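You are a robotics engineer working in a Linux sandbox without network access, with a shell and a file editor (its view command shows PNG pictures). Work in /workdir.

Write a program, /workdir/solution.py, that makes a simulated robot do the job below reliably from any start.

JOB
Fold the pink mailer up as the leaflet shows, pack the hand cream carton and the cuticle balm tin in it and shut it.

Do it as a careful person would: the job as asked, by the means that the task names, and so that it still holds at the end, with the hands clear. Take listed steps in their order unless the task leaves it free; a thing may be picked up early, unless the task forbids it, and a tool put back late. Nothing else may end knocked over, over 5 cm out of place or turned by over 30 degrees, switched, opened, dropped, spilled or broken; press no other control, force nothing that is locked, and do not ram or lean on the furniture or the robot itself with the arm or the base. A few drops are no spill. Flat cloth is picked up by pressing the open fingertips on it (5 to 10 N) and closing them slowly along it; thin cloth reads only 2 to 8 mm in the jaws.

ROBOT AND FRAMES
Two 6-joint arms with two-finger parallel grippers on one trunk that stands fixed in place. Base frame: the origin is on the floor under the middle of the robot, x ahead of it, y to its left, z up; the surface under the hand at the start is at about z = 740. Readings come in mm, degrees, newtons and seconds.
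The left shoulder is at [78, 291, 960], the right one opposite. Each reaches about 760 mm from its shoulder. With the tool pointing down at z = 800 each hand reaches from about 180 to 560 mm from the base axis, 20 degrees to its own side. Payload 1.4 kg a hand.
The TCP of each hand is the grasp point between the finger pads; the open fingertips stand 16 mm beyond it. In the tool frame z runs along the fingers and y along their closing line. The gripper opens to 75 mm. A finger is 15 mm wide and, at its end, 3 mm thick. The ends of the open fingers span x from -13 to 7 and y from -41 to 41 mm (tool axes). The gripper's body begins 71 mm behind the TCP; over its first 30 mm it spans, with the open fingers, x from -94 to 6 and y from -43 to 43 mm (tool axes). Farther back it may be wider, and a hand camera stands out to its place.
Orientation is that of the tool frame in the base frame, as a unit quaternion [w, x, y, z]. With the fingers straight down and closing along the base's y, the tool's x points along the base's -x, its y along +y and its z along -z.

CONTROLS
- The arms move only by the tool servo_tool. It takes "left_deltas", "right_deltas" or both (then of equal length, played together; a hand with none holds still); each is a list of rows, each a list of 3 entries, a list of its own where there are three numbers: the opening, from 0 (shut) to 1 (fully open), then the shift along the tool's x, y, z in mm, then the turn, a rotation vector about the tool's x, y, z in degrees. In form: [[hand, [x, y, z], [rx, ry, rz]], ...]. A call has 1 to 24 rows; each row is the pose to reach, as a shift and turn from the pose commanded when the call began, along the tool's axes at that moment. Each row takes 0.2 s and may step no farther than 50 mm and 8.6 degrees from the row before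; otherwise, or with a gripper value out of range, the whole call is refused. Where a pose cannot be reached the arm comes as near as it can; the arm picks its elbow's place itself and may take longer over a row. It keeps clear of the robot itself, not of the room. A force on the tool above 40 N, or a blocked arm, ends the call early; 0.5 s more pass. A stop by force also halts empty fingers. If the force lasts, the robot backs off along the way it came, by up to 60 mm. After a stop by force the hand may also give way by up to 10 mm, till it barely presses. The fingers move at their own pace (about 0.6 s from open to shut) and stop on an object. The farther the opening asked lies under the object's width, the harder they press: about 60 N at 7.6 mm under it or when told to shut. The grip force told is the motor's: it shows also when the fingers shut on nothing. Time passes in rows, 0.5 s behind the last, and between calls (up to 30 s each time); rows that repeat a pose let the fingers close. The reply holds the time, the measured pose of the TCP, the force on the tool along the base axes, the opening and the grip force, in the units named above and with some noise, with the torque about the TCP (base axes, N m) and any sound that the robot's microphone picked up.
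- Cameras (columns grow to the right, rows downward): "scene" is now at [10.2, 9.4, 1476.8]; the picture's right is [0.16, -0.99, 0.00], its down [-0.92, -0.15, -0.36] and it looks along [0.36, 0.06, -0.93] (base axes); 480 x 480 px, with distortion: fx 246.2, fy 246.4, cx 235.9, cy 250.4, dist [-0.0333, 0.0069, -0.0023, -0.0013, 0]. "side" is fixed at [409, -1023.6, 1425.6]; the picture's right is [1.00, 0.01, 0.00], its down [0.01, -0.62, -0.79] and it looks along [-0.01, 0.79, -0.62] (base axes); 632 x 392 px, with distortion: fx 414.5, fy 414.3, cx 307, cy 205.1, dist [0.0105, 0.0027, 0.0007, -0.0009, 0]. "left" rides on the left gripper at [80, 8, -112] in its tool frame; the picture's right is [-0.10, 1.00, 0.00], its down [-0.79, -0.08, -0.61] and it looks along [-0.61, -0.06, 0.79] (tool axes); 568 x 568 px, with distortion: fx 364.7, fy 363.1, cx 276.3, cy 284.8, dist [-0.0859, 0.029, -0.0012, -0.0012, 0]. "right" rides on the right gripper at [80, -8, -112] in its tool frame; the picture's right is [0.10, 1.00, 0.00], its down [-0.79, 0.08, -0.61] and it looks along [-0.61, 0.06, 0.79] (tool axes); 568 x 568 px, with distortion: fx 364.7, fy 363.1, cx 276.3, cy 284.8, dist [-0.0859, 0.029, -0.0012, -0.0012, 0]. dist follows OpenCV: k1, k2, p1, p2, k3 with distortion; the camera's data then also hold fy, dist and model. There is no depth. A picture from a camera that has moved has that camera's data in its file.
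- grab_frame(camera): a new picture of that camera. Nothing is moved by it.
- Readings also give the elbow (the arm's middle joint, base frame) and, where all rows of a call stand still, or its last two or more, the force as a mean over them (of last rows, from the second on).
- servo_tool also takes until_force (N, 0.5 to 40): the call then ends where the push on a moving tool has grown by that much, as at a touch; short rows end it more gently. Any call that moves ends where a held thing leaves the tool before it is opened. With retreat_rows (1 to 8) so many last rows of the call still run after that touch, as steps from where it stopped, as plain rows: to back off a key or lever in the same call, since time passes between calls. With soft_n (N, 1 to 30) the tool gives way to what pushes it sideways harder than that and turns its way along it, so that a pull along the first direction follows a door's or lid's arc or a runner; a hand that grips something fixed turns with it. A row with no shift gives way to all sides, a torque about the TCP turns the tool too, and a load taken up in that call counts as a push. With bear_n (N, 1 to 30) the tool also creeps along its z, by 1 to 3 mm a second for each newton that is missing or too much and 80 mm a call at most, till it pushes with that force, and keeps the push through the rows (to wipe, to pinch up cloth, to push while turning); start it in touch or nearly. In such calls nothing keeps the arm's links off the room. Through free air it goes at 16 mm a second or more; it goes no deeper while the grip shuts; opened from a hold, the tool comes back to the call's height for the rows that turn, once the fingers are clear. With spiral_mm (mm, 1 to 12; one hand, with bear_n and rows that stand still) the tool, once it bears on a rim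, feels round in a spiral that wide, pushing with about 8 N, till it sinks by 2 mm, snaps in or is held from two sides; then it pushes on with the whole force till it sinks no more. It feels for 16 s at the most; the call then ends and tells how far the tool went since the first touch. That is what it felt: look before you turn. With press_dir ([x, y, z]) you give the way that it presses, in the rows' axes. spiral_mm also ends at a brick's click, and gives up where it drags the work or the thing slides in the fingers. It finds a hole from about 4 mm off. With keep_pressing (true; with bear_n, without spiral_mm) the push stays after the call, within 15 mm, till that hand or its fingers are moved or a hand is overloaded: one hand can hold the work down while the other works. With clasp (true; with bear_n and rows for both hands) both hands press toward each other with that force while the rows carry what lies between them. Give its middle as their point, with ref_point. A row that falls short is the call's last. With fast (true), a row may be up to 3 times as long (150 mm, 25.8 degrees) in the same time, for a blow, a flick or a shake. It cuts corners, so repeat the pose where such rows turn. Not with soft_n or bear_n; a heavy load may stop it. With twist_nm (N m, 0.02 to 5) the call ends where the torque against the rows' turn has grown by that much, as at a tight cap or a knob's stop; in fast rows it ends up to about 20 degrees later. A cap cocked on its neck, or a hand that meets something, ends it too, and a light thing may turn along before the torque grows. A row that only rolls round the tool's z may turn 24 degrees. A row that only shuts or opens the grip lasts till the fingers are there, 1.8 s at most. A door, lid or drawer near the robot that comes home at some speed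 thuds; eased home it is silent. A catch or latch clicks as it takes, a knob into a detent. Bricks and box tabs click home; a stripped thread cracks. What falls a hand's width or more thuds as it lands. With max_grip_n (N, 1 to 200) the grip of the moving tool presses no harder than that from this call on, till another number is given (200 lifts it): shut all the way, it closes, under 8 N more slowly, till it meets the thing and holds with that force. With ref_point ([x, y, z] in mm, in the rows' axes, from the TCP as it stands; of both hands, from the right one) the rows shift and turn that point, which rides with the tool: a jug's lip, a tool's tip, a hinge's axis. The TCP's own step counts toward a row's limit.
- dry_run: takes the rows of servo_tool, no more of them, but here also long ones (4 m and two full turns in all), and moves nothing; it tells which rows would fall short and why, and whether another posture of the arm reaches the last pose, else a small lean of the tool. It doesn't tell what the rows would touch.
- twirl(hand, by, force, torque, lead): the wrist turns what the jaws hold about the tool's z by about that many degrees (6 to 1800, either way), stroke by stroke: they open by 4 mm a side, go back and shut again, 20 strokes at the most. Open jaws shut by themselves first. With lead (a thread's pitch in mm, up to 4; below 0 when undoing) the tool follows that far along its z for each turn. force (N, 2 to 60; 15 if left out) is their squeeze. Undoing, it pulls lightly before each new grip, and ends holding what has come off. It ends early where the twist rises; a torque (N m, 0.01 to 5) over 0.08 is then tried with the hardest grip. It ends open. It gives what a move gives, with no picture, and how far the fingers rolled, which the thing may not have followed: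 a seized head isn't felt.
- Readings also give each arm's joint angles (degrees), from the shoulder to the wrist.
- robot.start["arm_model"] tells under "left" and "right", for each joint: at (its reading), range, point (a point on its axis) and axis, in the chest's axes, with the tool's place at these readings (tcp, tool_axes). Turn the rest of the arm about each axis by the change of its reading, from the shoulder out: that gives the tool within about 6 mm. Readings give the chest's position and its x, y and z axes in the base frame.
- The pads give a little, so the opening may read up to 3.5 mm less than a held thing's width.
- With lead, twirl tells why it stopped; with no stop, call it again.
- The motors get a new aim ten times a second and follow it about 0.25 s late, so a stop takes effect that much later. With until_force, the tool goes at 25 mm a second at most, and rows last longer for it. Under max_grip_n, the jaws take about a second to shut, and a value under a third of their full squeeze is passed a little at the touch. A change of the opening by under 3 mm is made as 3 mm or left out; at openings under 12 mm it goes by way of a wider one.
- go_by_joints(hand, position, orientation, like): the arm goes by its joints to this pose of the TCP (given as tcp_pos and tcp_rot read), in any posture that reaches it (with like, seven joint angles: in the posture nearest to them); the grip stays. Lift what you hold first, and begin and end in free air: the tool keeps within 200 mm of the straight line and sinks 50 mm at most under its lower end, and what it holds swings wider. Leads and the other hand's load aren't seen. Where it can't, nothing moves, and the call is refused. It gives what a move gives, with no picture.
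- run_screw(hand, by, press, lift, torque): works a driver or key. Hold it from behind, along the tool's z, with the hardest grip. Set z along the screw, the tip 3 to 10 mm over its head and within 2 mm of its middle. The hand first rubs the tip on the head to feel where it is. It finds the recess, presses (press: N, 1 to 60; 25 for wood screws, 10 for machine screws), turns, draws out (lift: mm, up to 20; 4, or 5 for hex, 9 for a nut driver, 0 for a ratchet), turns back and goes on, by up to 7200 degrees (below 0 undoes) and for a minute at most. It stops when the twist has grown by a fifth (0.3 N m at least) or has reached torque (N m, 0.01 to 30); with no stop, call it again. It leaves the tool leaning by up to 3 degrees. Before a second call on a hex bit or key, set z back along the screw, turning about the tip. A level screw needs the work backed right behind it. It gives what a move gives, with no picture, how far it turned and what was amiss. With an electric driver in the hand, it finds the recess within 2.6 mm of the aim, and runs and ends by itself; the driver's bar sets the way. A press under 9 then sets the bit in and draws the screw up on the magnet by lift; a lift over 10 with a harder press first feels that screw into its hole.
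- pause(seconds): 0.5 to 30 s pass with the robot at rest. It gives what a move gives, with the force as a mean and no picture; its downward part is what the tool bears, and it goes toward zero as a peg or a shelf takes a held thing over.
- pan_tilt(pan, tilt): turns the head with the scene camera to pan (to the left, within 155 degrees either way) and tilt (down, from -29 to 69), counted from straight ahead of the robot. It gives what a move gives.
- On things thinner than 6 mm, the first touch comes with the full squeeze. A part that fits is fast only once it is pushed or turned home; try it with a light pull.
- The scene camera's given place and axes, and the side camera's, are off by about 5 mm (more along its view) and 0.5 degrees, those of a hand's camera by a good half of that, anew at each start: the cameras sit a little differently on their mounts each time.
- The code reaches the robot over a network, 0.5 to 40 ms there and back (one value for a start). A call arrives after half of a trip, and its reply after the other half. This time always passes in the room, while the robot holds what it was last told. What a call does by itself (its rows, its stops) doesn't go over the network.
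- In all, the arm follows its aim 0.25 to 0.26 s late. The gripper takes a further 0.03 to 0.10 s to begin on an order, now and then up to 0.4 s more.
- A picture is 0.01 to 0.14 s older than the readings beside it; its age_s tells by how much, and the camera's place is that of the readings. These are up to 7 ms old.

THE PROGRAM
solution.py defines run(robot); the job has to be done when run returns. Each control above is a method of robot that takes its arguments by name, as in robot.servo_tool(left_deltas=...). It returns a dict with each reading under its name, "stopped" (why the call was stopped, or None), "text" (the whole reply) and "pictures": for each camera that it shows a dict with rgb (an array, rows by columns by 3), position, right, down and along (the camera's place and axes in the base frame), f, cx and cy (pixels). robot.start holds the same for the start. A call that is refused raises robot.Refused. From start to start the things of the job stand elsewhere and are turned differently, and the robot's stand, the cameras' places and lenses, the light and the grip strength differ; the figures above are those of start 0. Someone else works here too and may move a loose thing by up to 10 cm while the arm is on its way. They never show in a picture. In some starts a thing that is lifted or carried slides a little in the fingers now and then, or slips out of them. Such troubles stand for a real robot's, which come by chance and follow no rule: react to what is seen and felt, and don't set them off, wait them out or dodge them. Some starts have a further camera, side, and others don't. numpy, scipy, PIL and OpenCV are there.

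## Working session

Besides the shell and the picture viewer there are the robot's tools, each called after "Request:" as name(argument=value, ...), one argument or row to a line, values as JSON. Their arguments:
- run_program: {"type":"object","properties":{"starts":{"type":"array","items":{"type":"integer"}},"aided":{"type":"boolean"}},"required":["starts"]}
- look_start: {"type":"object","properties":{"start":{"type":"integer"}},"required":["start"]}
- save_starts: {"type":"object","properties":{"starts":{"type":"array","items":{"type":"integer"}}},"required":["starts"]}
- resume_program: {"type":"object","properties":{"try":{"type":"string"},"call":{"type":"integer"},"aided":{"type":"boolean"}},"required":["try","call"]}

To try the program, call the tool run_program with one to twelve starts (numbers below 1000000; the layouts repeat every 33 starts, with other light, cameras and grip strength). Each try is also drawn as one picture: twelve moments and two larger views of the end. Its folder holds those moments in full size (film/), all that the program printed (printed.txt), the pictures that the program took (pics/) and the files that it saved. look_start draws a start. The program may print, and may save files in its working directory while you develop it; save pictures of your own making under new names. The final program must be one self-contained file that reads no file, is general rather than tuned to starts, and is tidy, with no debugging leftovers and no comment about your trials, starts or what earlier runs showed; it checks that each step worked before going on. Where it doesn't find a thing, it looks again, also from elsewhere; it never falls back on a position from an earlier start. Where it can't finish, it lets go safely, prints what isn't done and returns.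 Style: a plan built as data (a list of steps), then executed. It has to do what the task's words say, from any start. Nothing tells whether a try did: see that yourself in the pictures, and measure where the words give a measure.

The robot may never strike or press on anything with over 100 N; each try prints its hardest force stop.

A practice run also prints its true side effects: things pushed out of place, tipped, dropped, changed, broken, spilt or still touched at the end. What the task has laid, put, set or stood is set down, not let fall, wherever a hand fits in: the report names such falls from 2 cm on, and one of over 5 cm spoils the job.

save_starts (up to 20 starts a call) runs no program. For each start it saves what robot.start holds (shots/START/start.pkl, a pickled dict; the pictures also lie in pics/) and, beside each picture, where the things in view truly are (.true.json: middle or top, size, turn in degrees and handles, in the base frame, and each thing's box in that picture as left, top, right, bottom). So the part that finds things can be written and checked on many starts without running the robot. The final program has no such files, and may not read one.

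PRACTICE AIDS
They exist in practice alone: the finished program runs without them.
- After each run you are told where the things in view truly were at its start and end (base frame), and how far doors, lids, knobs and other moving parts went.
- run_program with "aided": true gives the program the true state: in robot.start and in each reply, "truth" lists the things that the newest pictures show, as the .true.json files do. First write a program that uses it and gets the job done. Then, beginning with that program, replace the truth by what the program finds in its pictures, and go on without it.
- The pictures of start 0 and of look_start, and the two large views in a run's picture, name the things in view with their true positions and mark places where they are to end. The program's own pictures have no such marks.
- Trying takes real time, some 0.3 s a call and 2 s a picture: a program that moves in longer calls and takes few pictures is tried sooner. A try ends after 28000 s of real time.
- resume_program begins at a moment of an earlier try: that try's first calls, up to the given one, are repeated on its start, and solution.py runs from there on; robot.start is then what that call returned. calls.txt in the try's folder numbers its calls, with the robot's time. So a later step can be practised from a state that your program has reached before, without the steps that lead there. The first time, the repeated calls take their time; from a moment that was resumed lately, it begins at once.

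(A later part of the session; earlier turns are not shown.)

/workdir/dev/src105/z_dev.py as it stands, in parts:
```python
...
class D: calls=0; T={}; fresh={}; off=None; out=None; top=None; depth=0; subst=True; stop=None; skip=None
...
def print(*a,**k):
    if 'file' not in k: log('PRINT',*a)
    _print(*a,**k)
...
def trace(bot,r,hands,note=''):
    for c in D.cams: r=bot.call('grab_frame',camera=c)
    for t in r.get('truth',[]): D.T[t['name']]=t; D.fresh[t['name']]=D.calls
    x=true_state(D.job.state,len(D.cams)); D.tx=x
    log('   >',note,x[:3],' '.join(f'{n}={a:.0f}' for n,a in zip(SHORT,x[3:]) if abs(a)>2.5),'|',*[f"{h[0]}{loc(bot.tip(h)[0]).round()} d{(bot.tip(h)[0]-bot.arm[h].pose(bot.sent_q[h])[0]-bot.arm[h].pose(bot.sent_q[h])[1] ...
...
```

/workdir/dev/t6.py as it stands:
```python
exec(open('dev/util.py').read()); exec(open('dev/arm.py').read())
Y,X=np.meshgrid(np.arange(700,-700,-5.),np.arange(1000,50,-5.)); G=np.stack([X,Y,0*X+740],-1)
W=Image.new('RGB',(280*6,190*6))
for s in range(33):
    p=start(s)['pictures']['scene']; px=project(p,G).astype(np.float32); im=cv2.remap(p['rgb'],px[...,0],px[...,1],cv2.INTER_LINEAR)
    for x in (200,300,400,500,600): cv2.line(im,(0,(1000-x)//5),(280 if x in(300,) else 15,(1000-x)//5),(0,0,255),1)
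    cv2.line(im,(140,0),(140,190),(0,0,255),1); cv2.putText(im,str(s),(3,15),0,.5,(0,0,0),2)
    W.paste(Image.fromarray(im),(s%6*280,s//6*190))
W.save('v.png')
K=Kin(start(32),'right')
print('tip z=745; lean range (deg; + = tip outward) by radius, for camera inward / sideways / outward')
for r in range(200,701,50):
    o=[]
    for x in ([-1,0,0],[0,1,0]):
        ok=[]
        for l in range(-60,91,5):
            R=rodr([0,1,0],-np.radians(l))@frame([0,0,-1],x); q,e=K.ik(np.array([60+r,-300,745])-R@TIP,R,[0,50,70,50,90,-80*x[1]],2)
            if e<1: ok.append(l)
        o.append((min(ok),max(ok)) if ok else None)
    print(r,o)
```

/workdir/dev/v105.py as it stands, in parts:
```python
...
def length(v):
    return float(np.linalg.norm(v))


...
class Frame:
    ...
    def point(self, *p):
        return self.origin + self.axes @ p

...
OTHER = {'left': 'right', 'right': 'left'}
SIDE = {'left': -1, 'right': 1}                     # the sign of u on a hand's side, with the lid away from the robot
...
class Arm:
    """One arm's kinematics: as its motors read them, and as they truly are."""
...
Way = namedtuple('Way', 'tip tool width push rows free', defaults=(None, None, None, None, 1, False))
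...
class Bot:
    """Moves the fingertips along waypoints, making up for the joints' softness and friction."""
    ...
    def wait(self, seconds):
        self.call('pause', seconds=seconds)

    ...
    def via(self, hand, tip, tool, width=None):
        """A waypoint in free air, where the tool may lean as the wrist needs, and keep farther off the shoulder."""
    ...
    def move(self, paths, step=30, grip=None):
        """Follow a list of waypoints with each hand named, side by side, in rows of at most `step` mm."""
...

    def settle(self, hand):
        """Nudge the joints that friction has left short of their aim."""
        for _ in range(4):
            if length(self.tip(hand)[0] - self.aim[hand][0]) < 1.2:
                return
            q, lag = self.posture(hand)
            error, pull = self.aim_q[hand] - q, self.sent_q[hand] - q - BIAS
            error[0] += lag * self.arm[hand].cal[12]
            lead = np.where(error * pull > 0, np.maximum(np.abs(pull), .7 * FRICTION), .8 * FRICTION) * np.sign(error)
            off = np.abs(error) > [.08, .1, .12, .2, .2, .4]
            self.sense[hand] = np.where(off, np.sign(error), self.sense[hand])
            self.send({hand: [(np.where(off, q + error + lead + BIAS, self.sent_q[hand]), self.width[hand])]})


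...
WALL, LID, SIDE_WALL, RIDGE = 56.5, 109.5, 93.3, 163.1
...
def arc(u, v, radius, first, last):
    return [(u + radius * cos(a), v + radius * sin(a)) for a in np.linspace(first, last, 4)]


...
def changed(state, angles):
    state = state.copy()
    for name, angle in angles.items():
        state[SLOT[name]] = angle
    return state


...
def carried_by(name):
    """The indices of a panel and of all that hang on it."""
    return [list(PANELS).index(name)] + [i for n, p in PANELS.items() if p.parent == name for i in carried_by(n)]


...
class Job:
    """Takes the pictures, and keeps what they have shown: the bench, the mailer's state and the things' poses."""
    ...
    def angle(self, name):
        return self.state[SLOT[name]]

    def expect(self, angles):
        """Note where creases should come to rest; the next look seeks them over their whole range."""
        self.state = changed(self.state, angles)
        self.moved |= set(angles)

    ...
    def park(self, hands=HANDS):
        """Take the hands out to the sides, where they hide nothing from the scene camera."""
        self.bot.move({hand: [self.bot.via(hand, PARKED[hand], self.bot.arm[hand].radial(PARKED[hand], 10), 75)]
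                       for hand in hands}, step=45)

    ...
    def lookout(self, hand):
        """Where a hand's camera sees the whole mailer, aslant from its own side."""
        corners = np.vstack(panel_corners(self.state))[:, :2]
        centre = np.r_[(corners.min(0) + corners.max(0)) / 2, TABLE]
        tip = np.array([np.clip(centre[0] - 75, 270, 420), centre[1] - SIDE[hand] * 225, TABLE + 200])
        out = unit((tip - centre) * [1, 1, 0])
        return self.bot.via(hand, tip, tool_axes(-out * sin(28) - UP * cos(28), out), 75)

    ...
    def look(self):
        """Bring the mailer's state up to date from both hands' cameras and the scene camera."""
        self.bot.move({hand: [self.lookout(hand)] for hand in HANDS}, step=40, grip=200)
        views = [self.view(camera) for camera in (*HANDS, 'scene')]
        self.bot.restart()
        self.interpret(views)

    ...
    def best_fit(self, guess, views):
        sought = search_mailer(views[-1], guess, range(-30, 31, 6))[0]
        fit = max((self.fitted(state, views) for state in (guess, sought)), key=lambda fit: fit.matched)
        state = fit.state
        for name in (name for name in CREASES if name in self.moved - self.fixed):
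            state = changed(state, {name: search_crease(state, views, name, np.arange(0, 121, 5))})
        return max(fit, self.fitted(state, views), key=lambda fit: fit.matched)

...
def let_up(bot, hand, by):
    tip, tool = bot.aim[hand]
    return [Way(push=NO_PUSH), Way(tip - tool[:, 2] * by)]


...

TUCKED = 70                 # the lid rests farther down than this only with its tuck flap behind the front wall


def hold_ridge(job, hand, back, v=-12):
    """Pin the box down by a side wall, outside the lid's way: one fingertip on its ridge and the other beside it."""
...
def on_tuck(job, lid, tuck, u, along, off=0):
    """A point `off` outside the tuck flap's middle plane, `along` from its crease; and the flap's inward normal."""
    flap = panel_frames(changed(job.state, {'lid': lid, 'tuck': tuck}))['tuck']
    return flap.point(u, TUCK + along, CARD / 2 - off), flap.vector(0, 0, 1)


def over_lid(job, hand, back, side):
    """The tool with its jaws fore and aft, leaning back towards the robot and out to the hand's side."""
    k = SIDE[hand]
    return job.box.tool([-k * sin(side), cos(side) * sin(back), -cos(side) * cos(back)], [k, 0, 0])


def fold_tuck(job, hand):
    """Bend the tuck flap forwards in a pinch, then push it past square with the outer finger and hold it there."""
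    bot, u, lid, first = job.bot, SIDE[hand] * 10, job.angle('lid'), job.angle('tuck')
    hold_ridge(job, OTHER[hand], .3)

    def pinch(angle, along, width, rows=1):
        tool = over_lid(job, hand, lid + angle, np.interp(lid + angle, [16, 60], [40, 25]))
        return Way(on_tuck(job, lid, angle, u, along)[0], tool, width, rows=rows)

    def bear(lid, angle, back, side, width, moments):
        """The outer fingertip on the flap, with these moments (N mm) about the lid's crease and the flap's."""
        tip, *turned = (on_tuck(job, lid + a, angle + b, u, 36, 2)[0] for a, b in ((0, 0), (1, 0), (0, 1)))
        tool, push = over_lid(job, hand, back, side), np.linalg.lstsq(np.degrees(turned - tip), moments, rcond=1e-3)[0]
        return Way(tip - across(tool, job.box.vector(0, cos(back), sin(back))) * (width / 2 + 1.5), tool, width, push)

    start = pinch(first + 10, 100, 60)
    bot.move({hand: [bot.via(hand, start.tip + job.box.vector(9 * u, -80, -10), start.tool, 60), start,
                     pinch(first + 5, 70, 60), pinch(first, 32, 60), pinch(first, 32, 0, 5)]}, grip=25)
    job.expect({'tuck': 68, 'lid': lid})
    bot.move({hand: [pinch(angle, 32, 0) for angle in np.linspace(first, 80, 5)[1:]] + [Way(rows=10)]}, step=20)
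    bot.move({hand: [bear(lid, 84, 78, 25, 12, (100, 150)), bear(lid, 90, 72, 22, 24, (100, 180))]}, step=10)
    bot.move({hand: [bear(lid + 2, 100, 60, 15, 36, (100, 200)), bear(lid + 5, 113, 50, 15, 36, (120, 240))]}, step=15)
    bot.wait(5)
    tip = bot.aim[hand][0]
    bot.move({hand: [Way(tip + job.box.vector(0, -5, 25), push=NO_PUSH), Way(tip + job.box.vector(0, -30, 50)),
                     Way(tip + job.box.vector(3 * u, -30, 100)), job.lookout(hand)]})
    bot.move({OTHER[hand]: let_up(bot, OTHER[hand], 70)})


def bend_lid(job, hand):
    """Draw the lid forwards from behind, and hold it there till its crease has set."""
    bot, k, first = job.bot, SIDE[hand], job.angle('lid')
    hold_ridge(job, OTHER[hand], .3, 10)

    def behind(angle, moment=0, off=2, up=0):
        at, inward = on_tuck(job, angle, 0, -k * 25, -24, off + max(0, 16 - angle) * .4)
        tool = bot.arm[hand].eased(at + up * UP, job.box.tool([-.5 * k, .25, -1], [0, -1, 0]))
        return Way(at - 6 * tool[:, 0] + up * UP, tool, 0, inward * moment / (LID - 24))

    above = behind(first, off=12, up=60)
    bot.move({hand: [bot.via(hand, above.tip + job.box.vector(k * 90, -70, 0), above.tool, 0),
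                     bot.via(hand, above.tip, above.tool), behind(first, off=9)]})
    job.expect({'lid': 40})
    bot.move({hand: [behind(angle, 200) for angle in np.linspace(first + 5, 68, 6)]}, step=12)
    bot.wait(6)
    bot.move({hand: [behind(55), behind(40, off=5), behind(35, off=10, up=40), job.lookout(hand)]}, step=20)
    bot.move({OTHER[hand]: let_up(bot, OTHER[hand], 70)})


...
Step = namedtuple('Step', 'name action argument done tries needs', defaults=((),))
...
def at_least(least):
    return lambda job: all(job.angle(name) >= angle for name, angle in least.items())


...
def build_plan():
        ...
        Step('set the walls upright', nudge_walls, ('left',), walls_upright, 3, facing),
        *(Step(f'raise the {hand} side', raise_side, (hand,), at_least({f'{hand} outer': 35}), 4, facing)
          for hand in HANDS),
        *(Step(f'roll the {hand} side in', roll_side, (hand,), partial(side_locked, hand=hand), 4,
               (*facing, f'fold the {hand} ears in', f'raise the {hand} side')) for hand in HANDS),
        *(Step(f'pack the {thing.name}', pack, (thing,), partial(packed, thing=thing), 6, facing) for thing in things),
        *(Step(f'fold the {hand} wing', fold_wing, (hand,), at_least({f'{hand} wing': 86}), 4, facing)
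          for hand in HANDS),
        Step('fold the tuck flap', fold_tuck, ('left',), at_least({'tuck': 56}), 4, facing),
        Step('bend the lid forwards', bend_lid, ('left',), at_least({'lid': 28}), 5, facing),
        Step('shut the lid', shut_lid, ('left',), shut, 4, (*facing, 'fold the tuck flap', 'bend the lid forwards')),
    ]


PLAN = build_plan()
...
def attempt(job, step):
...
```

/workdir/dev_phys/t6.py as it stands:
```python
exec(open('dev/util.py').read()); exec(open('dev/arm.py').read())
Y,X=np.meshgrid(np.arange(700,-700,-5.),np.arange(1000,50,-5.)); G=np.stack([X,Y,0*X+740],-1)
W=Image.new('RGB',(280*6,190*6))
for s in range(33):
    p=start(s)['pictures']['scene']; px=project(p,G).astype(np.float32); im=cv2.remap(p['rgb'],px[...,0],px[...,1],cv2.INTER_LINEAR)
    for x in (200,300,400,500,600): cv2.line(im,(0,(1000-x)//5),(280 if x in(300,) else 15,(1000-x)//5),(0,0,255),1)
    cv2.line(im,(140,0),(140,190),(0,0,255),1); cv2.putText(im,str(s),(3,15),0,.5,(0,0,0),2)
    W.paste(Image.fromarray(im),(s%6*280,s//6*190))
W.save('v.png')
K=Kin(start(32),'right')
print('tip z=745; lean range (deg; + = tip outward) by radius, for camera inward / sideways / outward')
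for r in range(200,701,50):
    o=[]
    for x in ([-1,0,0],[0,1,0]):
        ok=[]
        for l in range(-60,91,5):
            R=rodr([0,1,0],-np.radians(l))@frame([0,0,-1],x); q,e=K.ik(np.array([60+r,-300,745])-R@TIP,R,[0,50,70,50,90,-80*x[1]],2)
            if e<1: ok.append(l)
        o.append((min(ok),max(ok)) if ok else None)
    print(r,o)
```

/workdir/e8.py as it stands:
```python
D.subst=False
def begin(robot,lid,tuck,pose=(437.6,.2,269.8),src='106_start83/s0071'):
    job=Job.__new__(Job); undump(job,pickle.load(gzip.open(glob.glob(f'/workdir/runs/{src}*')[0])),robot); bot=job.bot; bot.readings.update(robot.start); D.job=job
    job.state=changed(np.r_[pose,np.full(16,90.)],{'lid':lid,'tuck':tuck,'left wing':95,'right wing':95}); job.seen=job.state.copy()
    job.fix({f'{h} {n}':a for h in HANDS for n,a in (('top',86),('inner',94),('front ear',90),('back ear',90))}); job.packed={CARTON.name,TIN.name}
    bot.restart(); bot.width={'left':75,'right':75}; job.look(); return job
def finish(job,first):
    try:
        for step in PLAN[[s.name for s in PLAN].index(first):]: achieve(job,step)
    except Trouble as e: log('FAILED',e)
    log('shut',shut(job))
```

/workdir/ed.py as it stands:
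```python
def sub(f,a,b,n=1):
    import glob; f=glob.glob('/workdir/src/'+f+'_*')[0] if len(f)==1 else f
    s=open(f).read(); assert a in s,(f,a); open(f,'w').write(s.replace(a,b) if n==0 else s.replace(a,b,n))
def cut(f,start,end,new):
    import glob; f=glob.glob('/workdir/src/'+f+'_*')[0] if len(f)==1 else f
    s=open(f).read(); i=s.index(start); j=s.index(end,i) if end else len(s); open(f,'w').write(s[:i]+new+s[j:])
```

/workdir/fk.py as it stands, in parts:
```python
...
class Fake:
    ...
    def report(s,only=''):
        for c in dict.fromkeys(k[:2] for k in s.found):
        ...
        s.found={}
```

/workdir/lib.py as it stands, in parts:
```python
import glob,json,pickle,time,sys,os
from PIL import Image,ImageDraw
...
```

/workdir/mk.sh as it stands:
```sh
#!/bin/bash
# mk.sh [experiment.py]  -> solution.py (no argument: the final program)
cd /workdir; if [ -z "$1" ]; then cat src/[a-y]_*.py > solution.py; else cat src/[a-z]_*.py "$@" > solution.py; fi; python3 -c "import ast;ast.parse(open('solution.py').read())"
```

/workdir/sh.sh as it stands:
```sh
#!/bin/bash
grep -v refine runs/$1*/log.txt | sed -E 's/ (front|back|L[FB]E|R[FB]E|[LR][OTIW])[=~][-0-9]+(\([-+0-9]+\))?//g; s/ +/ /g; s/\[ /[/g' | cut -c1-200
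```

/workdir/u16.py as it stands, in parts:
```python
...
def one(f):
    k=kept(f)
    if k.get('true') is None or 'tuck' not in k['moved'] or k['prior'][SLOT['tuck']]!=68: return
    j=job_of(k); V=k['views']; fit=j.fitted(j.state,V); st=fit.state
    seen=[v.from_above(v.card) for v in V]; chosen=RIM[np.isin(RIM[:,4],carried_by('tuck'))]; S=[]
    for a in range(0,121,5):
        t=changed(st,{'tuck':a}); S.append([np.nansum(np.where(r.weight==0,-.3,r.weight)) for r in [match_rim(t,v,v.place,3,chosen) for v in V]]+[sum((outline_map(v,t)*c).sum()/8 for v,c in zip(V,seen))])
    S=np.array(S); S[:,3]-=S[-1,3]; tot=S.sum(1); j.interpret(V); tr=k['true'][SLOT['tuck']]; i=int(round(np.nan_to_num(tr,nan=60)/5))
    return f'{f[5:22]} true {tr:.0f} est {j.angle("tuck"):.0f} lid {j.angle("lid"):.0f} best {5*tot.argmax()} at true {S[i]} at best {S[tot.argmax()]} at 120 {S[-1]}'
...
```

```bash
cd /workdir && python3 - <<'E'
exec(open('ed.py').read())
sub('g','np.arange(0, 121, 5)','np.arange(0, 101, 5)')
sub('c','''    def settle(self, hand):''','''    def insist(self, hand):
        """Aim beyond the goal by as much as a load keeps the fingertips short of it."""
        goal = self.aim[hand][0]
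        for _ in range(3):
            short = goal - self.tip(hand)[0]
            if length(short) > 3:
                self.move({hand: [Way(self.aim[hand][0] + short * min(1, 10 / length(short)), rows=3)]})

    def settle(self, hand):''')
sub('k',"tool = over_lid(job, hand, lid + angle, np.interp","tool = over_lid(job, hand, min(lid + angle, 82), np.interp")
sub('k','''    bot.wait(5)
    tip = bot.aim[hand][0]
''','''    tip = bot.aim[hand][0]
    bot.insist(hand)
    bot.wait(5)
''')
sub('k','''def fold_tuck(job, hand):''','''def lid_in_order(job):
    """Whether the lid stands up, or is on its way down with the tuck flap folded well enough to swing in."""
    lid = job.angle('lid')
    return lid < 16 or lid > TUCKED or (lid < 44 and job.angle('tuck') >= TUCK_FOLDED)


def raise_lid(job, hand):
    """Sweep the lid back past upright, from under its tuck flap, and hold it there till its crease has set."""
    bot, box, u, tool = job.bot, job.box, SIDE[hand] * 10, over_lid(job, hand, 62, 25)
    hold_ridge(job, OTHER[hand], .3)

    def inside(angle, moment=0):
        at, inward = on_tuck(job, angle, 0, u, -24, -4)
        return Way(at, push=-inward * moment / (LID - 24))

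    bot.move({hand: [bot.via(hand, box.point(9 * u, -120, 150), tool, 0), Way(box.point(u, -115, 90), tool)]})
    job.expect({'lid': 8})
    bot.move({hand: [Way(box.point(u, -55, 90)), Way(box.point(u, -20, 118))]
              + [inside(angle, 250) for angle in (20, 0, -24)]}, step=15)
    bot.insist(hand)
    bot.wait(7)
    bot.move({hand: [inside(5), Way(box.point(u, -70, 150)), Way(box.point(9 * u, -110, 170)), job.lookout(hand)]})
    bot.move({OTHER[hand]: let_up(bot, OTHER[hand], 70)})


def fold_tuck(job, hand):''')
sub('k','''with its tuck flap behind the front wall
''','''with its tuck flap behind the front wall
TUCK_FOLDED = 60            # folded less than this, the tuck flap is too stiff to swing in over the front wall
''')
sub('k',"job.expect({'lid': 40})","job.expect({'lid': 40, 'tuck': job.angle('tuck')})")
cut('y',"        Step('fold the tuck flap'","    ]\n",'''        Step('stand the lid up', raise_lid, ('left',), lid_in_order, 6, facing),
        Step('fold the tuck flap', fold_tuck, ('left',), at_least({'tuck': TUCK_FOLDED}), 8, lid_up),
        Step('bend the lid forwards', bend_lid, ('left',), at_least({'lid': 28}), 7, facing),
        Step('shut the lid', shut_lid, ('left',), shut, 4, (*lid_up, 'fold the tuck flap', 'bend the lid forwards')),
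''')
sub('y',"    return [\n","    lid_up = (*facing, 'stand the lid up')\n    return [\n")
E
cat fk.py | head -70; cat fake.py
```

```text
# kinematic stand-in robot + clearance report.  exec after lib.py
def parts(A,q,w):
    p,Q,P,X=A.true_chain(q)[:4]; t=p+Q@[0,0,16]; L={}; fin=[];bar=[]; line=np.linspace
    for s in (1,-1):
        for z in (25,35,45,55,62): fin+=list(line([6,s*(w/2+3+.36*z),-z],[-10-.73*z,s*(w/2+3+.25*z),-z],9))
        bar+=list(line([6,s*(w/2+25),-67],[-94,s*(w/2+25),-67],10))+list(line([-94,s*(w/2+25),-67],[-94,s*w/2,-67],3))
    rail=[v for z in (-87,-105) for y in (-43,43) for v in line([6,y,z],[-94,y,z],10)]+[v for z in (-87,-105) for x in (6,-94) for v in line([x,-43,z],[x,43,z],9)]
    for n,pts,r in (('finger',fin,0),('bar',bar,2),('rail',rail,0),('cyl',[[-44,0,-z] for z in (130,160,190)],32),('cam',[[80,0,-128]],20),('stalk',line([0,0,-128],[60,0,-128],5),6)): L[n]=(t+np.array(pts,float)@Q.T,r)
    L['housing']=(P[4]-np.outer([10,35],X[4]),32); L['forearm']=(line(P[3],P[2],8),38); return L
class Fake:
    class Refused(Exception): pass
    def __init__(s,k):
        s.start=st=start(k); s.K={h:Arm(st,h) for h in HANDS}; s.r=dict(st); s.r.update(text='t:',stopped=None); s.t=0; s.n=0; s.found={}; s.state=lambda:None; s.tag=''; s.moving=lambda:()
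        s.q={h:np.array(st[h+'_joint angles'])[JOINTS] for h in HANDS}; s.c={h:read_pose(st,h) for h in HANDS}; s.w={h:75 for h in HANDS}; s.low=999
    def out(s):
        s.n+=1
        for h in HANDS:
            p,Q=s.c[h]; j=np.zeros(7); j[JOINTS]=s.q[h]; s.r.update({h+'_tcp_pos':list(p),h+'_tcp_rot':list(np.roll(Rotation.from_matrix(Q).as_quat(),1)),h+'_joint angles':list(j),h+'_gripper_width':s.w[h],'t':s.t})
        return dict(s.r)
    def note(s,*k,d=0):
        k=(s.tag,)+k; x=s.state(); at=[] if x is None else [frame_at(x).local(p+Q@TIP).round().astype(int).tolist() for h,(p,Q) in s.c.items() if k[1] in('##',h[0])]
        s.found[k]=min(s.found.get(k,(999,)),(d,str(at).replace(' ','')[1:-1]))
    def check(s,moved):
        d=length(np.subtract(*[p+Q@[-44,0,-144] for p,Q in s.c.values()]))
        if d<152: s.note('##','wrists',d=d)
        P={h:parts(s.K[h],s.q[h],s.w[h]) for h in HANDS}
        for a,(p,r) in P['left'].items():
            for b,(p2,r2) in P['right'].items():
                d=np.linalg.norm(p[:,None]-p2,axis=2).min()-r-r2
                if d<(40 if 'forearm' in (a,b) else 10): s.note('##',a+'/'+b,d=d)
        x=s.state()
        for h in moved:
            p,Q=s.c[h]; s.low=min(s.low,(p+Q@TIP)[2]-TABLE)
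            if not clear_of_plate(p+Q@TIP,Q): s.note('##',h[0]+' plate')
            for part,(pts,r) in P[h].items():
                if pts[:,2].min()-r<742: s.note(h[0],part+'/table',d=pts[:,2].min()-r-740)
                for name,f in (panel_frames(x).items() if x is not None else []):
                    if list(PANELS).index(name) in s.moving(): continue
                    l=f.local(pts); poly=np.float32(PANELS[name].outline)
                    for a in l[np.abs(l[:,2]-1.5)<r+8]:
                        d=np.hypot(max(0,-cv2.pointPolygonTest(poly,(float(a[0]),float(a[1])),True)),a[2]-1.5)-r-1.5
                        if d<(0 if part=='finger' else 4): s.note(h[0],part+'/'+''.join(w[0] for w in name.split()).upper() if ' ' in name else part+'/'+name,d=d)
    def servo_tool(s,**k):
        s.r.pop('pictures',None)
        c0=dict(s.c); hs=[h for h in HANDS if h+'_deltas' in k]; n=len(k[hs[0]+'_deltas']); assert n<=24; s.t+=.2*n+.5
        for i in range(n):
            for h in hs:
                g,d,r=k[h+'_deltas'][i]; p,Q=c0[h]; new=(p+Q@d,Q@from_rotvec(np.radians(r)))
                if length(new[0]-s.c[h][0])>50 or angle_between(s.c[h][1],new[1])>8.6: s.note('##','step')
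                s.c[h]=new; s.q[h]=s.K[h].inverse(*new,s.q[h])[0]; s.w[h]=g*75
            s.check(hs)
        return s.out()
    def pause(s,seconds): s.t+=seconds; return s.out()
    def __getattr__(s,n): return lambda **k:s.out()
    def report(s,only=''):
        for c in dict.fromkeys(k[:2] for k in s.found):
            if only in c[1]: print('  ~~',*c,*[f'{k[2]} {d[0]:.0f}{d[1]}' for k,d in s.found.items() if k[:2]==c])
        s.found={}
# python3 fake.py START [first-step substring] : kinematic run of the whole plan
exec(open('/workdir/lib.py').read()); exec(open('/workdir/fk.py').read())
def fake_run(s,quiet=False,upto=None,edge=None):
    r=Fake(s); job=Job(r); T=truth(s); job.state=np.r_[true_pose(s),np.zeros(16)]
    pic=start(s)['pictures']['scene']; job.bench=b=Bench(View(pic,read_camera(pic),SCENE_SLACK),job.state); job.depth=edge or max(390,b.edge+100); job.lead='left' if 80<job.state[2]%360<260 else 'right'
    P=map_points(); Y=T['pink mailer']['centre'][1]; b.room_map=np.float32(np.clip(np.minimum(P[...,0]-b.edge,620-abs(P[...,1])),0,None))
    b.gap_map[:int(560/4)]=np.maximum(b.gap_map[:int(560/4)],20); b.gap_map[:,int(800/4):]=np.maximum(b.gap_map[:,int(800/4):],20)
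    job.things={t.name:np.r_[T[t.name]['centre'][:2],T[t.name]['yaw']] for t in (CARTON,TIN)}; job.park()
    job.interpret=job.refine=job.view=lambda *a:None; globals()['seek_thing']=lambda *a:None; globals()['search_thing']=lambda v,b,t,p,*a:(np.r_[job.box.point(t.u,2,0)[:2],p[2]+90] if len(a)>1 else p,1)
    op=job.bot.opening; job.bot.opening=lambda h:30; seen=[job.state.copy()]; r.state=lambda:seen[0] if not quiet else None
    r.moving=lambda:[i for n in job.moved for i in carried_by(n)] if 'look' not in r.tag else (); job.interpret=lambda v:job.moved.clear(); job.seen=job.state
    def pull(job,thing): p=job.things[thing.name]; pull0(job,thing); job.things[thing.name]=p; p[0]+=28; p[2]+=38*np.sign(wrap(-2*p[2]))
    def slide(job,thing): p=job.things[thing.name]; slide0(job,thing); a=job.bot.arm[hand_for(p)]; o=frame_at(p).origin; p[:2]+=(50*a.outward(o)*np.sign(400-a.reach(o)))[:2]; job.things[thing.name]=p; done.append('slid')
    globals()['slide_thing']=slide
    globals()['turn_carton']=pull; done=[]
    def seat(bot,*a): seat0(bot,*a); bot.clicks+=2
    globals()['seat_tabs']=seat
    def att(job,step):
        r.tag=step.name; t=r.t; job.tries[step.name]+=1; done.append(step.name.split()[0]+step.name.split()[2][0]); seen[0]=job.state.copy()
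        try: step.action(job,*step.argument); seen[0]=job.state.copy(); r.tag+=' (look)'; job.look()
        except Trouble as e: print(s,'TROUBLE',step.name,e,traceback.extract_tb(e.__traceback__)[1].lineno); job.bot.restart()
        if not quiet: print(f'{step.name} {r.t-t:.0f}s',job.state[:3])
        r.report('#' if quiet else '')
    globals()['attempt']=att
    try:
        for st in PLAN[1:upto]: achieve(job,st)
    except Trouble as e: print(s,e)
    print(s,*done,round(r.t),r.n)
import traceback; pull0=turn_carton; slide0=slide_thing; seat0=seat_tabs; Arm.give=lambda s,q,p:np.zeros(6)
if __name__=='__main__': fake_run(int(sys.argv[1]),'q' in sys.argv,int(sys.argv[-1]) if len(sys.argv)>2 and sys.argv[-1]!='q' else None)
```

```bash
cd /workdir && cat > u17.py <<'E'
exec(open('/workdir/lib.py').read()); exec(open('/workdir/fk.py').read()); import traceback
Arm.give=lambda s,q,p:np.zeros(6)
def go(fn,pose,lid,tuck,show):
    r=Fake(1000); job=Job(r); job.park(); job.state=changed(np.r_[pose,np.full(16,90.)],{'lid':lid,'tuck':tuck,'left wing':95,'right wing':95}); job.seen=job.state.copy()
    job.interpret=job.refine=job.view=lambda *a:None; job.look(); s0=job.state.copy(); r.state=lambda:s0 if show else None; r.moving=lambda:[i for n in job.moved for i in carried_by(n)]
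    try: fn(job,'left'); res='ok'
    except Trouble as e: res='L%d'%(traceback.extract_tb(e.__traceback__)[1].lineno)
    r.report('' if show else '#'); return res
print(go(raise_lid,(430,0,270),45,50,1), go(raise_lid,(430,0,270),55,50,1))
poses=[(x,y,a) for x in (395,426,460,500) for y,a in ((0,270),(-70,262),(70,278),(-70,278),(70,262))]
for fn,lid,tuck in ((raise_lid,45,50),(fold_tuck,0,22),(fold_tuck,3,59),(fold_tuck,15,50),(fold_tuck,15,59),(bend_lid,3,65),(shut_lid,38,65)): print(fn.__name__,lid,tuck,*[go(fn,p,lid,tuck,0) for p in poses])
E
time python3 u17.py; grep -n "" src/k_lid.py | sed -n 50,112p
```

```text
ok ok
raise_lid 45 50 L72 L72 L72 L72 L72 ok ok ok ok L72 ok ok ok ok ok ok ok ok ok ok
fold_tuck 0 22 ok ok ok ok ok ok ok ok ok ok ok ok ok ok ok ok ok ok ok ok
fold_tuck 3 59 ok ok ok ok ok ok ok ok ok L98 ok ok ok ok ok ok ok ok ok ok
fold_tuck 15 50 ok ok ok ok L98 ok ok ok ok L98 ok ok ok ok L98 ok ok ok ok L98
fold_tuck 15 59 ok ok ok ok L98 ok ok ok ok L98 ok ok ok ok L98 ok ok ok ok L98
bend_lid 3 65 ok ok ok ok ok ok ok ok ok ok ok ok ok ok ok ok ok ok ok ok
shut_lid 38 65 ok ok ok ok ok ok ok ok ok ok ok ok ok ok ok ok ok ok ok ok
50:
51:def over_lid(job, hand, back, side):
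52:    """The tool with its jaws fore and aft, leaning back towards the robot and out to the hand's side."""
53:    k = SIDE[hand]
54:    return job.box.tool([-k * sin(side), cos(side) * sin(back), -cos(side) * cos(back)], [k, 0, 0])
55:
56:
57:def lid_in_order(job):
58:    """Whether the lid stands up, or is on its way down with the tuck flap folded well enough to swing in."""
59:    lid = job.angle('lid')
60:    return lid < 16 or lid > TUCKED or (lid < 44 and job.angle('tuck') >= TUCK_FOLDED)
61:
62:
63:def raise_lid(job, hand):
64:    """Sweep the lid back past upright, from under its tuck flap, and hold it there till its crease has set."""
65:    bot, box, u, tool = job.bot, job.box, SIDE[hand] * 10, over_lid(job, hand, 62, 25)
66:    hold_ridge(job, OTHER[hand], .3)
67:
68:    def inside(angle, moment=0):
69:        at, inward = on_tuck(job, angle, 0, u, -24, -4)
70:        return Way(at, push=-inward * moment / (LID - 24))
71:
72:    bot.move({hand: [bot.via(hand, box.point(9 * u, -120, 150), tool, 0), Way(box.point(u, -115, 90), tool)]})
73:    job.expect({'lid': 8})
74:    bot.move({hand: [Way(box.point(u, -55, 90)), Way(box.point(u, -20, 118))]
75:              + [inside(angle, 250) for angle in (20, 0, -24)]}, step=15)
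76:    bot.insist(hand)
77:    bot.wait(7)
78:    bot.move({hand: [inside(5), Way(box.point(u, -70, 150)), Way(box.point(9 * u, -110, 170)), job.lookout(hand)]})
79:    bot.move({OTHER[hand]: let_up(bot, OTHER[hand], 70)})
80:
81:
82:def fold_tuck(job, hand):
83:    """Bend the tuck flap forwards in a pinch, then push it past square with the outer finger and hold it there."""
84:    bot, u, lid, first = job.bot, SIDE[hand] * 10, job.angle('lid'), job.angle('tuck')
85:    hold_ridge(job, OTHER[hand], .3)
86:
87:    def pinch(angle, along, width, rows=1):
88:        tool = over_lid(job, hand, min(lid + angle, 82), np.interp(lid + angle, [16, 60], [40, 25]))
89:        return Way(on_tuck(job, lid, angle, u, along)[0], tool, width, rows=rows)
90:
91:    def bear(lid, angle, back, side, width, moments):
92:        """The outer fingertip on the flap, with these moments (N mm) about the lid's crease and the flap's."""
93:        tip, *turned = (on_tuck(job, lid + a, angle + b, u, 36, 2)[0] for a, b in ((0, 0), (1, 0), (0, 1)))
94:        tool, push = over_lid(job, hand, back, side), np.linalg.lstsq(np.degrees(turned - tip), moments, rcond=1e-3)[0]
95:        return Way(tip - across(tool, job.box.vector(0, cos(back), sin(back))) * (width / 2 + 1.5), tool, width, push)
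96:
97:    start = pinch(first + 10, 100, 60)
98:    bot.move({hand: [bot.via(hand, start.tip + job.box.vector(9 * u, -80, -10), start.tool, 60), start,
99:                     pinch(first + 5, 70, 60), pinch(first, 32, 60), pinch(first, 32, 0, 5)]}, grip=25)
100:    job.expect({'tuck': 68, 'lid': lid})
101:    bot.move({hand: [pinch(angle, 32, 0) for angle in np.linspace(first, 80, 5)[1:]] + [Way(rows=10)]}, step=20)
102:    bot.move({hand: [bear(lid, 84, 78, 25, 12, (100, 150)), bear(lid, 90, 72, 22, 24, (100, 180))]}, step=10)
103:    bot.move({hand: [bear(lid + 2, 100, 60, 15, 36, (100, 200)), bear(lid + 5, 113, 50, 15, 36, (120, 240))]}, step=15)
104:    tip = bot.aim[hand][0]
105:    bot.insist(hand)
106:    bot.wait(5)
107:    bot.move({hand: [Way(tip + job.box.vector(0, -5, 25), push=NO_PUSH), Way(tip + job.box.vector(0, -30, 50)),
108:                     Way(tip + job.box.vector(3 * u, -30, 100)), job.lookout(hand)]})
109:    bot.move({OTHER[hand]: let_up(bot, OTHER[hand], 70)})
110:
111:
112:def bend_lid(job, hand):
real	3m38.975s
user	3m27.960s
sys	0m0.179s
```

```bash
cd /workdir && sed -i 's/range(0,121,5)/range(0,101,5)/' u16.py && python3 u16.py 104 | cut -c1-60
```

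```text
104_start101/k058 true 66 est 65 lid 3 best 65 at true [ 63.
104_start103/k058 true 55 est 55 lid 2 best 60 at true [10.6
104_start103/k060 true 68 est 67 lid 2 best 65 at true [62.8
104_start71/k0584 true 67 est 67 lid 2 best 65 at true [ 69.
104_start72/k0589 true 59 est 59 lid 2 best 60 at true [ 20.
104_start73/k0727 true 57 est 52 lid 4 best 55 at true [ -7.
104_start74/k0578 true nan est 52 lid 1 best 55 at true [ 28
104_start74/k0600 true nan est 66 lid 3 best 65 at true [ 16
104_start75/k0610 true 64 est 63 lid 3 best 60 at true [ 47.
104_start82/k0558 true 65 est 64 lid 2 best 60 at true [ 59.
104_start84/k0632 true 64 est 64 lid 2 best 65 at true [ 52.
104_start88/k0595 true 62 est 62 lid 2 best 60 at true [ 51.
104_start93/k0605 true 67 est 67 lid 2 best 65 at true [ 56.
104_start99/k0656 true 56 est 56 lid 2 best 55 at true [12.2
104_start99/k0678 true 68 est 67 lid 2 best 65 at true [57.6
```

```bash
cd /workdir && python3 - <<'E'
exec(open('ed.py').read())
sub('k','''    bot.move({hand: [bot.via(hand, box.point(9 * u, -120, 150), tool, 0), Way(box.point(u, -115, 90), tool)]})
''','''    bot.move({hand: [bot.via(hand, box.point(13 * u, -65, 150), tool, 0), Way(box.point(13 * u, -65, 92), tool)]})
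''')
sub('k',"Way(box.point(u, -55, 90)), Way","Way(box.point(u, -65, 92)), Way")
sub('k',"Way(box.point(u, -70, 150)), Way(box.point(9 * u, -110, 170))","Way(box.point(u, -55, 150)), Way(box.point(12 * u, -65, 170))")
E
sed -i 's/^for fn,lid,tuck in .*: print/for fn,lid,tuck in ((raise_lid,45,50),): print/' u17.py; python3 u17.py
cat > x.py <<'E'
def run(robot):
    job=begin(robot,0,22); D.cams=('scene','right'); D.traced={'stand the lid':3}
    g=globals(); ins=Bot.insist; Bot.insist=lambda *a:None
    # sabotage: weak fold
    ft=fold_tuck; mv=job.bot.move; n=[0]
    def weak(p,*a,**k):
        if 'left' in p and any(w.push is not None and length(w.push[:3])>1 for w in p['left']): p={'left':[w._replace(push=w.push*.55) for w in p['left']]}
        mv(p,*a,**k)
    job.bot.move=weak; attempt(job,PLAN[-3]); del job.bot.move; Bot.insist=ins
    attempt(job,PLAN[-2]); attempt(job,PLAN[-1])
    def insist(self,h):
        trace(self,None,[h],'before'); ins(self,h); trace(self,None,[h],'after')
    Bot.insist=insist
    finish(job,'shut the lid')
E
./mk.sh e8.py x.py
```

```text
ok ok
raise_lid 45 50 ok ok ok ok L72 ok ok ok ok ok ok ok ok ok ok ok ok ok ok ok
```

Request:
resume_program(
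  try="105_start83",
  call=581,
  aided=true,
)

```text
start 83: the program crashed; ended at 1057 s after 8 calls; force stops 0; side effects: none; picture: runs/108_start83/film.png
truly, at the start (base frame, mm): pink mailer middle [462.0, -70.0, 741.0], turned 116.0 degrees; hand cream carton middle [389.0, 368.0, 750.0], turned 140.0 degrees; pink mailer inside top [459.0, -72.0, 743.0], turned 116.0 degrees; cuticle balm tin middle [323.0, -374.0, 749.0], turned 11.0 degrees; pink mailer left lid wing middle [353.0, -242.0, 741.0], turned to 0.0 degrees (shut 90.0, open 0.0); pink mailer left back ear middle [436.0, -212.0, 741.0], turned to 0.0 degrees (shut 90.0, open 0.0); pink mailer lid middle [306.0, -148.0, 741.0], turned to -0.0 degrees (shut 90.0, open 0.0); pink mailer right back ear middle [334.0, -6.0, 741.0], turned to 0.0 degrees (shut 90.0, open 0.0); pink mailer right inner wall middle [376.0, 104.0, 741.0], turned to 0.0 degrees (shut 90.0, open 0.0); pink mailer right lid wing middle [259.0, -54.0, 741.0], turned to 0.0 degrees (shut 90.0, open 0.0); pink mailer tuck flap middle [232.0, -184.0, 741.0], turned to -0.0 degrees (shut 90.0, open 0.0); pink mailer right wall top middle [391.0, 73.0, 741.0], turned to 0.0 degrees (shut 90.0, open 0.0); pink mailer back wall middle [383.0, -109.0, 741.0], turned to -0.0 degrees (shut 90.0, open 0.0); pink mailer right outer wall middle [407.0, 42.0, 741.0], turned to -0.0 degrees (shut 90.0, open 0.0); pink mailer left outer wall middle [518.0, -182.0, 741.0], turned to -0.0 degrees (shut 90.0, open 0.0); pink mailer left wall top middle [533.0, -213.0, 741.0], turned to 0.0 degrees (shut 90.0, open 0.0)
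truly, at the end (base frame, mm): pink mailer middle [433.0, 1.0, 741.0], turned -90.0 degrees; hand cream carton middle [431.0, 37.0, 753.0], turned 180.0 degrees; pink mailer inside top [437.0, 1.0, 743.0], turned -90.0 degrees; cuticle balm tin middle [429.0, -25.0, 752.0], turned 72.0 degrees; pink mailer right lid wing middle [470.0, -78.0, 861.0], turned to 95.7 degrees (shut 90.0, open 0.0); pink mailer left lid wing middle [470.0, 80.0, 861.0], turned to 98.4 degrees (shut 90.0, open 0.0); pink mailer left wall top middle [433.0, 92.0, 805.0], turned to 87.9 degrees (shut 90.0, open 0.0); pink mailer right wall top middle [433.0, -89.0, 804.0], turned to 91.4 degrees (shut 90.0, open 0.0); pink mailer right outer wall middle [433.0, -92.0, 773.0], turned to 89.6 degrees (shut 90.0, open 0.0); pink mailer left outer wall middle [433.0, 95.0, 773.0], turned to 89.6 degrees (shut 90.0, open 0.0); pink mailer left inner wall middle [433.0, 88.0, 774.0], turned to 91.5 degrees (shut 90.0, open 0.0); pink mailer right inner wall middle [433.0, -85.0, 773.0], turned to 87.9 degrees (shut 90.0, open 0.0); pink mailer right back ear middle [465.0, -89.0, 772.0], turned to 89.5 degrees (shut 90.0, open 0.0); pink mailer left back ear middle [465.0, 92.0, 772.0], turned to 89.5 degrees (shut 90.0, open 0.0); pink mailer tuck flap middle [486.0, 1.0, 941.0], turned to 20.9 degrees (shut 90.0, open 0.0); pink mailer lid middle [493.0, 1.0, 859.0], turned to -1.4 degrees (shut 90.0, open 0.0)
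truly, parts that move: pink mailer left lid wing turns from 90 (shut) to 0 (open) degrees: 0 at the start, 0 to 98.4 on the way, 98.4 at the end; pink mailer left back ear turns from 90 (shut) to 0 (open) degrees: 0 at the start, 0 to 89.5 on the way, 89.5 at the end; pink mailer lid turns from 90 (shut) to 0 (open) degrees: -0 at the start, -1.4 to -0 on the way, -1.4 at the end; pink mailer right back ear turns from 90 (shut) to 0 (open) degrees: 0 at the start, 0 to 89.5 on the way, 89.5 at the end; pink mailer right inner wall turns from 90 (shut) to 0 (open) degrees: 0 at the start, 0 to 87.9 on the way, 87.9 at the end; pink mailer right lid wing turns from 90 (shut) to 0 (open) degrees: 0 at the start, 0 to 95.7 on the way, 95.7 at the end; pink mailer tuck flap turns from 90 (shut) to 0 (open) degrees: -0 at the start, -0 to 20.9 on the way, 20.9 at the end; pink mailer right wall top turns from 90 (shut) to 0 (open) degrees: 0 at the start, 0 to 91.4 on the way, 91.4 at the end
Traceback (most recent call last):
  File "solution.py", line 2226, in run
    job.bot.move=weak; attempt(job,PLAN[-3]); del job.bot.move; Bot.insist=ins
                       ~~~~~~~^^^^^^^^^^^^^^
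  File "solution.py", line 2206, in attempt
    D.job=job; D.trace=next((v for k,v in D.traced.items() if step.name.startswith(k)),0); _attempt2(job,step)
                                                                                           ~~~~~~~~~^^^^^^^^^^
  File "solution.py", line 2176, in attempt
    save(job); log('STEP',step.name,f"t={job.bot.readings['t']:.0f}")
    ~~~~^^^^^
  File "solution.py", line 2173, in save
    if job.bench: pickle.dump(dump(job),gzip.open(f's{D.calls:04d}_{tag(job.bot.readings)}.gz','wb',1))
                  ~~~~~~~~~~~^^^^^^^^^^^^^^^^^^^^^^^^^^^^^^^^^^^^^^^^^^^^^^^^^^^^^^^^^^^^^^^^^^^^^^^^^^
AttributeError: Can't get local object 'run.<locals>.weak'
```

```bash
cd /workdir; ./sh.sh 108 | sed -E 's/ r\[[^]]*\] d\[[^]]*\] w[0-9]+//' | uniq -f1
```

```text
79 look 1.1s [438.1 -0.1 270.2] err[-0. 0.2 -0.4] tuck=21
```

```bash
cd /workdir && sed -i 's/mv=job.bot.move;/mv=Bot.move;/; s/def weak(p,/def weak(s,p,/; s/        mv(p,/        mv(s,p,/; s/job.bot.move=weak/Bot.move=weak/; s/del job.bot.move/Bot.move=mv/' x.py && ./mk.sh e8.py x.py
```

```text
(no output)
```

Request:
resume_program(
  try="105_start83",
  call=581,
  aided=true,
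)

```text
start 83: the program ran to its end; ended at 1379 s after 271 calls; force stops 0; side effects: none; picture: runs/109_start83/film.png
truly, at the start (base frame, mm): pink mailer middle [462.0, -70.0, 741.0], turned 116.0 degrees; hand cream carton middle [389.0, 368.0, 750.0], turned 140.0 degrees; pink mailer inside top [459.0, -72.0, 743.0], turned 116.0 degrees; cuticle balm tin middle [323.0, -374.0, 749.0], turned 11.0 degrees; pink mailer left lid wing middle [353.0, -242.0, 741.0], turned to 0.0 degrees (shut 90.0, open 0.0); pink mailer left back ear middle [436.0, -212.0, 741.0], turned to 0.0 degrees (shut 90.0, open 0.0); pink mailer lid middle [306.0, -148.0, 741.0], turned to -0.0 degrees (shut 90.0, open 0.0); pink mailer right back ear middle [334.0, -6.0, 741.0], turned to 0.0 degrees (shut 90.0, open 0.0); pink mailer right inner wall middle [376.0, 104.0, 741.0], turned to 0.0 degrees (shut 90.0, open 0.0); pink mailer right lid wing middle [259.0, -54.0, 741.0], turned to 0.0 degrees (shut 90.0, open 0.0); pink mailer tuck flap middle [232.0, -184.0, 741.0], turned to -0.0 degrees (shut 90.0, open 0.0); pink mailer right wall top middle [391.0, 73.0, 741.0], turned to 0.0 degrees (shut 90.0, open 0.0); pink mailer back wall middle [383.0, -109.0, 741.0], turned to -0.0 degrees (shut 90.0, open 0.0); pink mailer right outer wall middle [407.0, 42.0, 741.0], turned to -0.0 degrees (shut 90.0, open 0.0); pink mailer left outer wall middle [518.0, -182.0, 741.0], turned to -0.0 degrees (shut 90.0, open 0.0); pink mailer left wall top middle [533.0, -213.0, 741.0], turned to 0.0 degrees (shut 90.0, open 0.0)
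truly, at the end (base frame, mm): pink mailer middle [402.0, 18.0, 741.0], turned -92.0 degrees; hand cream carton middle [403.0, 54.0, 753.0], turned 177.0 degrees; pink mailer inside top [406.0, 17.0, 743.0], turned -92.0 degrees; cuticle balm tin middle [399.0, -9.0, 752.0], turned 69.0 degrees; pink mailer right wall top middle [398.0, -72.0, 804.0], turned to 93.0 degrees (shut 90.0, open 0.0); pink mailer left wall top middle [406.0, 108.0, 805.0], turned to 85.8 degrees (shut 90.0, open 0.0); pink mailer right outer wall middle [398.0, -76.0, 773.0], turned to 89.6 degrees (shut 90.0, open 0.0); pink mailer right inner wall middle [398.0, -69.0, 773.0], turned to 86.4 degrees (shut 90.0, open 0.0); pink mailer right lid wing middle [400.0, -62.0, 779.0], turned to 95.2 degrees (shut 90.0, open 0.0); pink mailer left outer wall middle [406.0, 111.0, 773.0], turned to 89.6 degrees (shut 90.0, open 0.0); pink mailer left inner wall middle [405.0, 104.0, 774.0], turned to 93.5 degrees (shut 90.0, open 0.0); pink mailer left lid wing middle [406.0, 96.0, 779.0], turned to 97.7 degrees (shut 90.0, open 0.0); pink mailer lid middle [402.0, 18.0, 802.0], turned to 91.5 degrees (shut 90.0, open 0.0); pink mailer front wall middle [345.0, 20.0, 773.0], turned to 89.3 degrees (shut 90.0, open 0.0); pink mailer tuck flap middle [348.0, 20.0, 772.0], turned to 88.1 degrees (shut 90.0, open 0.0); pink mailer back wall middle [458.0, 15.0, 773.0], turned to 90.9 degrees (shut 90.0, open 0.0)
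truly, parts that move: pink mailer left lid wing turns from 90 (shut) to 0 (open) degrees: 0 at the start, 0 to 98.4 on the way, 97.7 at the end; pink mailer left back ear turns from 90 (shut) to 0 (open) degrees: 0 at the start, 0 to 89.5 on the way, 89.5 at the end; pink mailer lid turns from 90 (shut) to 0 (open) degrees: -0 at the start, -26.2 to 91.5 on the way, 91.5 at the end; pink mailer right back ear turns from 90 (shut) to 0 (open) degrees: 0 at the start, 0 to 90.1 on the way, 89.5 at the end; pink mailer right inner wall turns from 90 (shut) to 0 (open) degrees: 0 at the start, 0 to 88.1 on the way, 86.4 at the end; pink mailer right lid wing turns from 90 (shut) to 0 (open) degrees: 0 at the start, 0 to 95.7 on the way, 95.2 at the end; pink mailer tuck flap turns from 90 (shut) to 0 (open) degrees: -0 at the start, -0 to 115.6 on the way, 88.1 at the end; pink mailer right wall top turns from 90 (shut) to 0 (open) degrees: 0 at the start, 0 to 94.4 on the way, 93 at the end
```

```bash
cd /workdir; ./sh.sh 109 | sed -E 's/ r\[[^]]*\] d\[[^]]*\] w[0-9]+//' | uniq -f1
```

```text
79 look 0.9s [438.1 -0.1 270.2] err[0. 0.3 -0.4] tuck=21
79 STEP fold the tuck flap t=1057
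96 look 1.5s [438.1 0.9 270.2] err[0.3 0.4 -0.3] tuck=42
96 STEP bend the lid forwards t=1097
115 look 1.6s [446.1 4.9 266.2] err[0.2 -0.1 -0.8] tuck=64
115 STEP shut the lid t=1134
129 !! ['stopped in row 5 (left hand): the arm was blocked (hand on something outside); the commanded pose is now the measured one'] shut_lid:33 F 3 1
134 !! ['stopped in row 5 (left hand): the held thing left the tool; the commanded pose is now the measured one'] shut_lid:36 F 0 1
146 look 1.4s [404.1 13.8 269.2] err[0.3 0.4 -1.1] lid=18 tuck=56
146 STEP stand the lid up t=1193
149 > [404.1 13.8 269.2] lid=18 tuck=56 |
183 > [404.1 13.8 269.2] lid=18 tuck=56 | l[-187 -13 188] d[-0.6 0.3 -0.9] w55
186 > [404.1 13.8 269.2] lid=18 tuck=56 | l[-155 -12 176] d[0.6 1 0.3] w34
189 > [404.1 13.8 269.2] lid=18 tuck=56 | l[-132 -37 162] d[1.6 0.3 0 ] w14
192 > [404.1 13.8 269.2] lid=18 | l[-134 -64 118] d[-0.1 0.6 1.3] w0
195 > [404.1 13.8 269.2] lid=18 | l[-133 -64 90] d[-2.4 -2.6 -1.1] w0
198 > [404.1 13.8 269.2] lid=18 | l[-85 -62 95] d[-2.4 -1.3 -2.4] w0
201 > [404.1 13.8 269.2] lid=18 tuck=56 | l[-41 -64 90] d[-0.5 -0.3 1 ] w0
204 > [404.1 13.8 269.2] lid=18 tuck=56 | l[-9 -54 100] d[-1.8 -3.6 -5.2] w0
207 > [404.1 13.8 269.2] lid=18 tuck=56 | l[-9 -19 119] d[-1.9 -3.1 -6.3] w0
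210 > [404.1 13.8 269.2] lid=12 tuck=56 | l[-11 18 149] d[-2.8 -4.9 -8.8] w0
213 > [404.1 13.8 269.2] lid=3 tuck=53 | l[-11 49 159] d[-0 -3.4 1.8] w0
216 > [404.1 13.8 269.2] lid=-13 tuck=55 | l[-13 77 147] d[0.8 -4.7 0.7] w0
219 > [404.1 13.8 269.2] lid=-19 tuck=55 | l[-12 86 141] d[2.7 -6.1 0.5] w0
221 > before [404.1 13.8 269.2] lid=-19 tuck=55 | l[-12 86 141] d[2.7 -6.1 0.5] w0
224 > [404.1 13.8 269.2] lid=-18 tuck=55 | l[-9 88 147] d[0.9 -4.4 -9.9] w0
227 > [404.1 13.8 269.2] lid=-18 tuck=55 | l[-10 87 146] d[3.2 -0.1 -2.6] w0
229 > after [404.1 13.8 269.2] lid=-18 tuck=55 | l[-10 87 146] d[3.2 -0.1 -2.6] w0
233 > [404.1 13.8 268.2] tuck=55 | l[-11 19 149] d[0.3 1 -5.3] w0
236 > [404.1 13.8 268.2] tuck=55 | l[-11 -55 150] d[1.3 1.1 -1.7] w0
239 > [404.1 13.8 268.2] tuck=55 | l[-91 -61 168] d[3.7 2.3 2.1] w0
242 > [404.1 13.8 268.2] tuck=55 | l[-131 -47 176] d[-0 -2.2 -3.3] w14
245 > [404.1 13.8 268.2] tuck=55 | l[-163 -39 180] d[-0.8 -2.1 -0.3] w34
248 > [404.1 13.8 268.2] tuck=55 | l[-196 -52 188] d[0.5 -1.8 -1.7] w55
251 > [404.1 13.8 268.2] tuck=55 |
257 > [405. 14.8 269.2] tuck=55 |
280 look 1.3s [405. 14.8 269.2] err[0.2 0.1 -0.8] tuck=55
280 STEP fold the tuck flap t=1255
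293 > before [405. 14.8 269.2] lid=9 tuck=116 | l[-11 2 143] d[12.1 13.5 25.9] w37
295 > after [405. 14.8 269.2] lid=9 tuck=116 | l[-11 2 143] d[12.1 13.5 25.9] w37
304 look 1.5s [405. 14.8 269.2] err[-0.1 0.7 -0.6] lid=3 tuck=69
304 STEP bend the lid forwards t=1298
320 look 1.5s [405. 15.8 269.2] err[-0.7 1.3 -0.7] lid=38 tuck=69
320 STEP shut the lid t=1333
342 look 1.4s [407. 16.8 268.2] err[0.2 0.5 -0.8] lid=92(-5) tuck=88
342 shut True
```

```bash
cd /workdir && sed -i 's/w.push\*.55/w.push*.8/' x.py && ./mk.sh e8.py x.py
```

```text
(no output)
```

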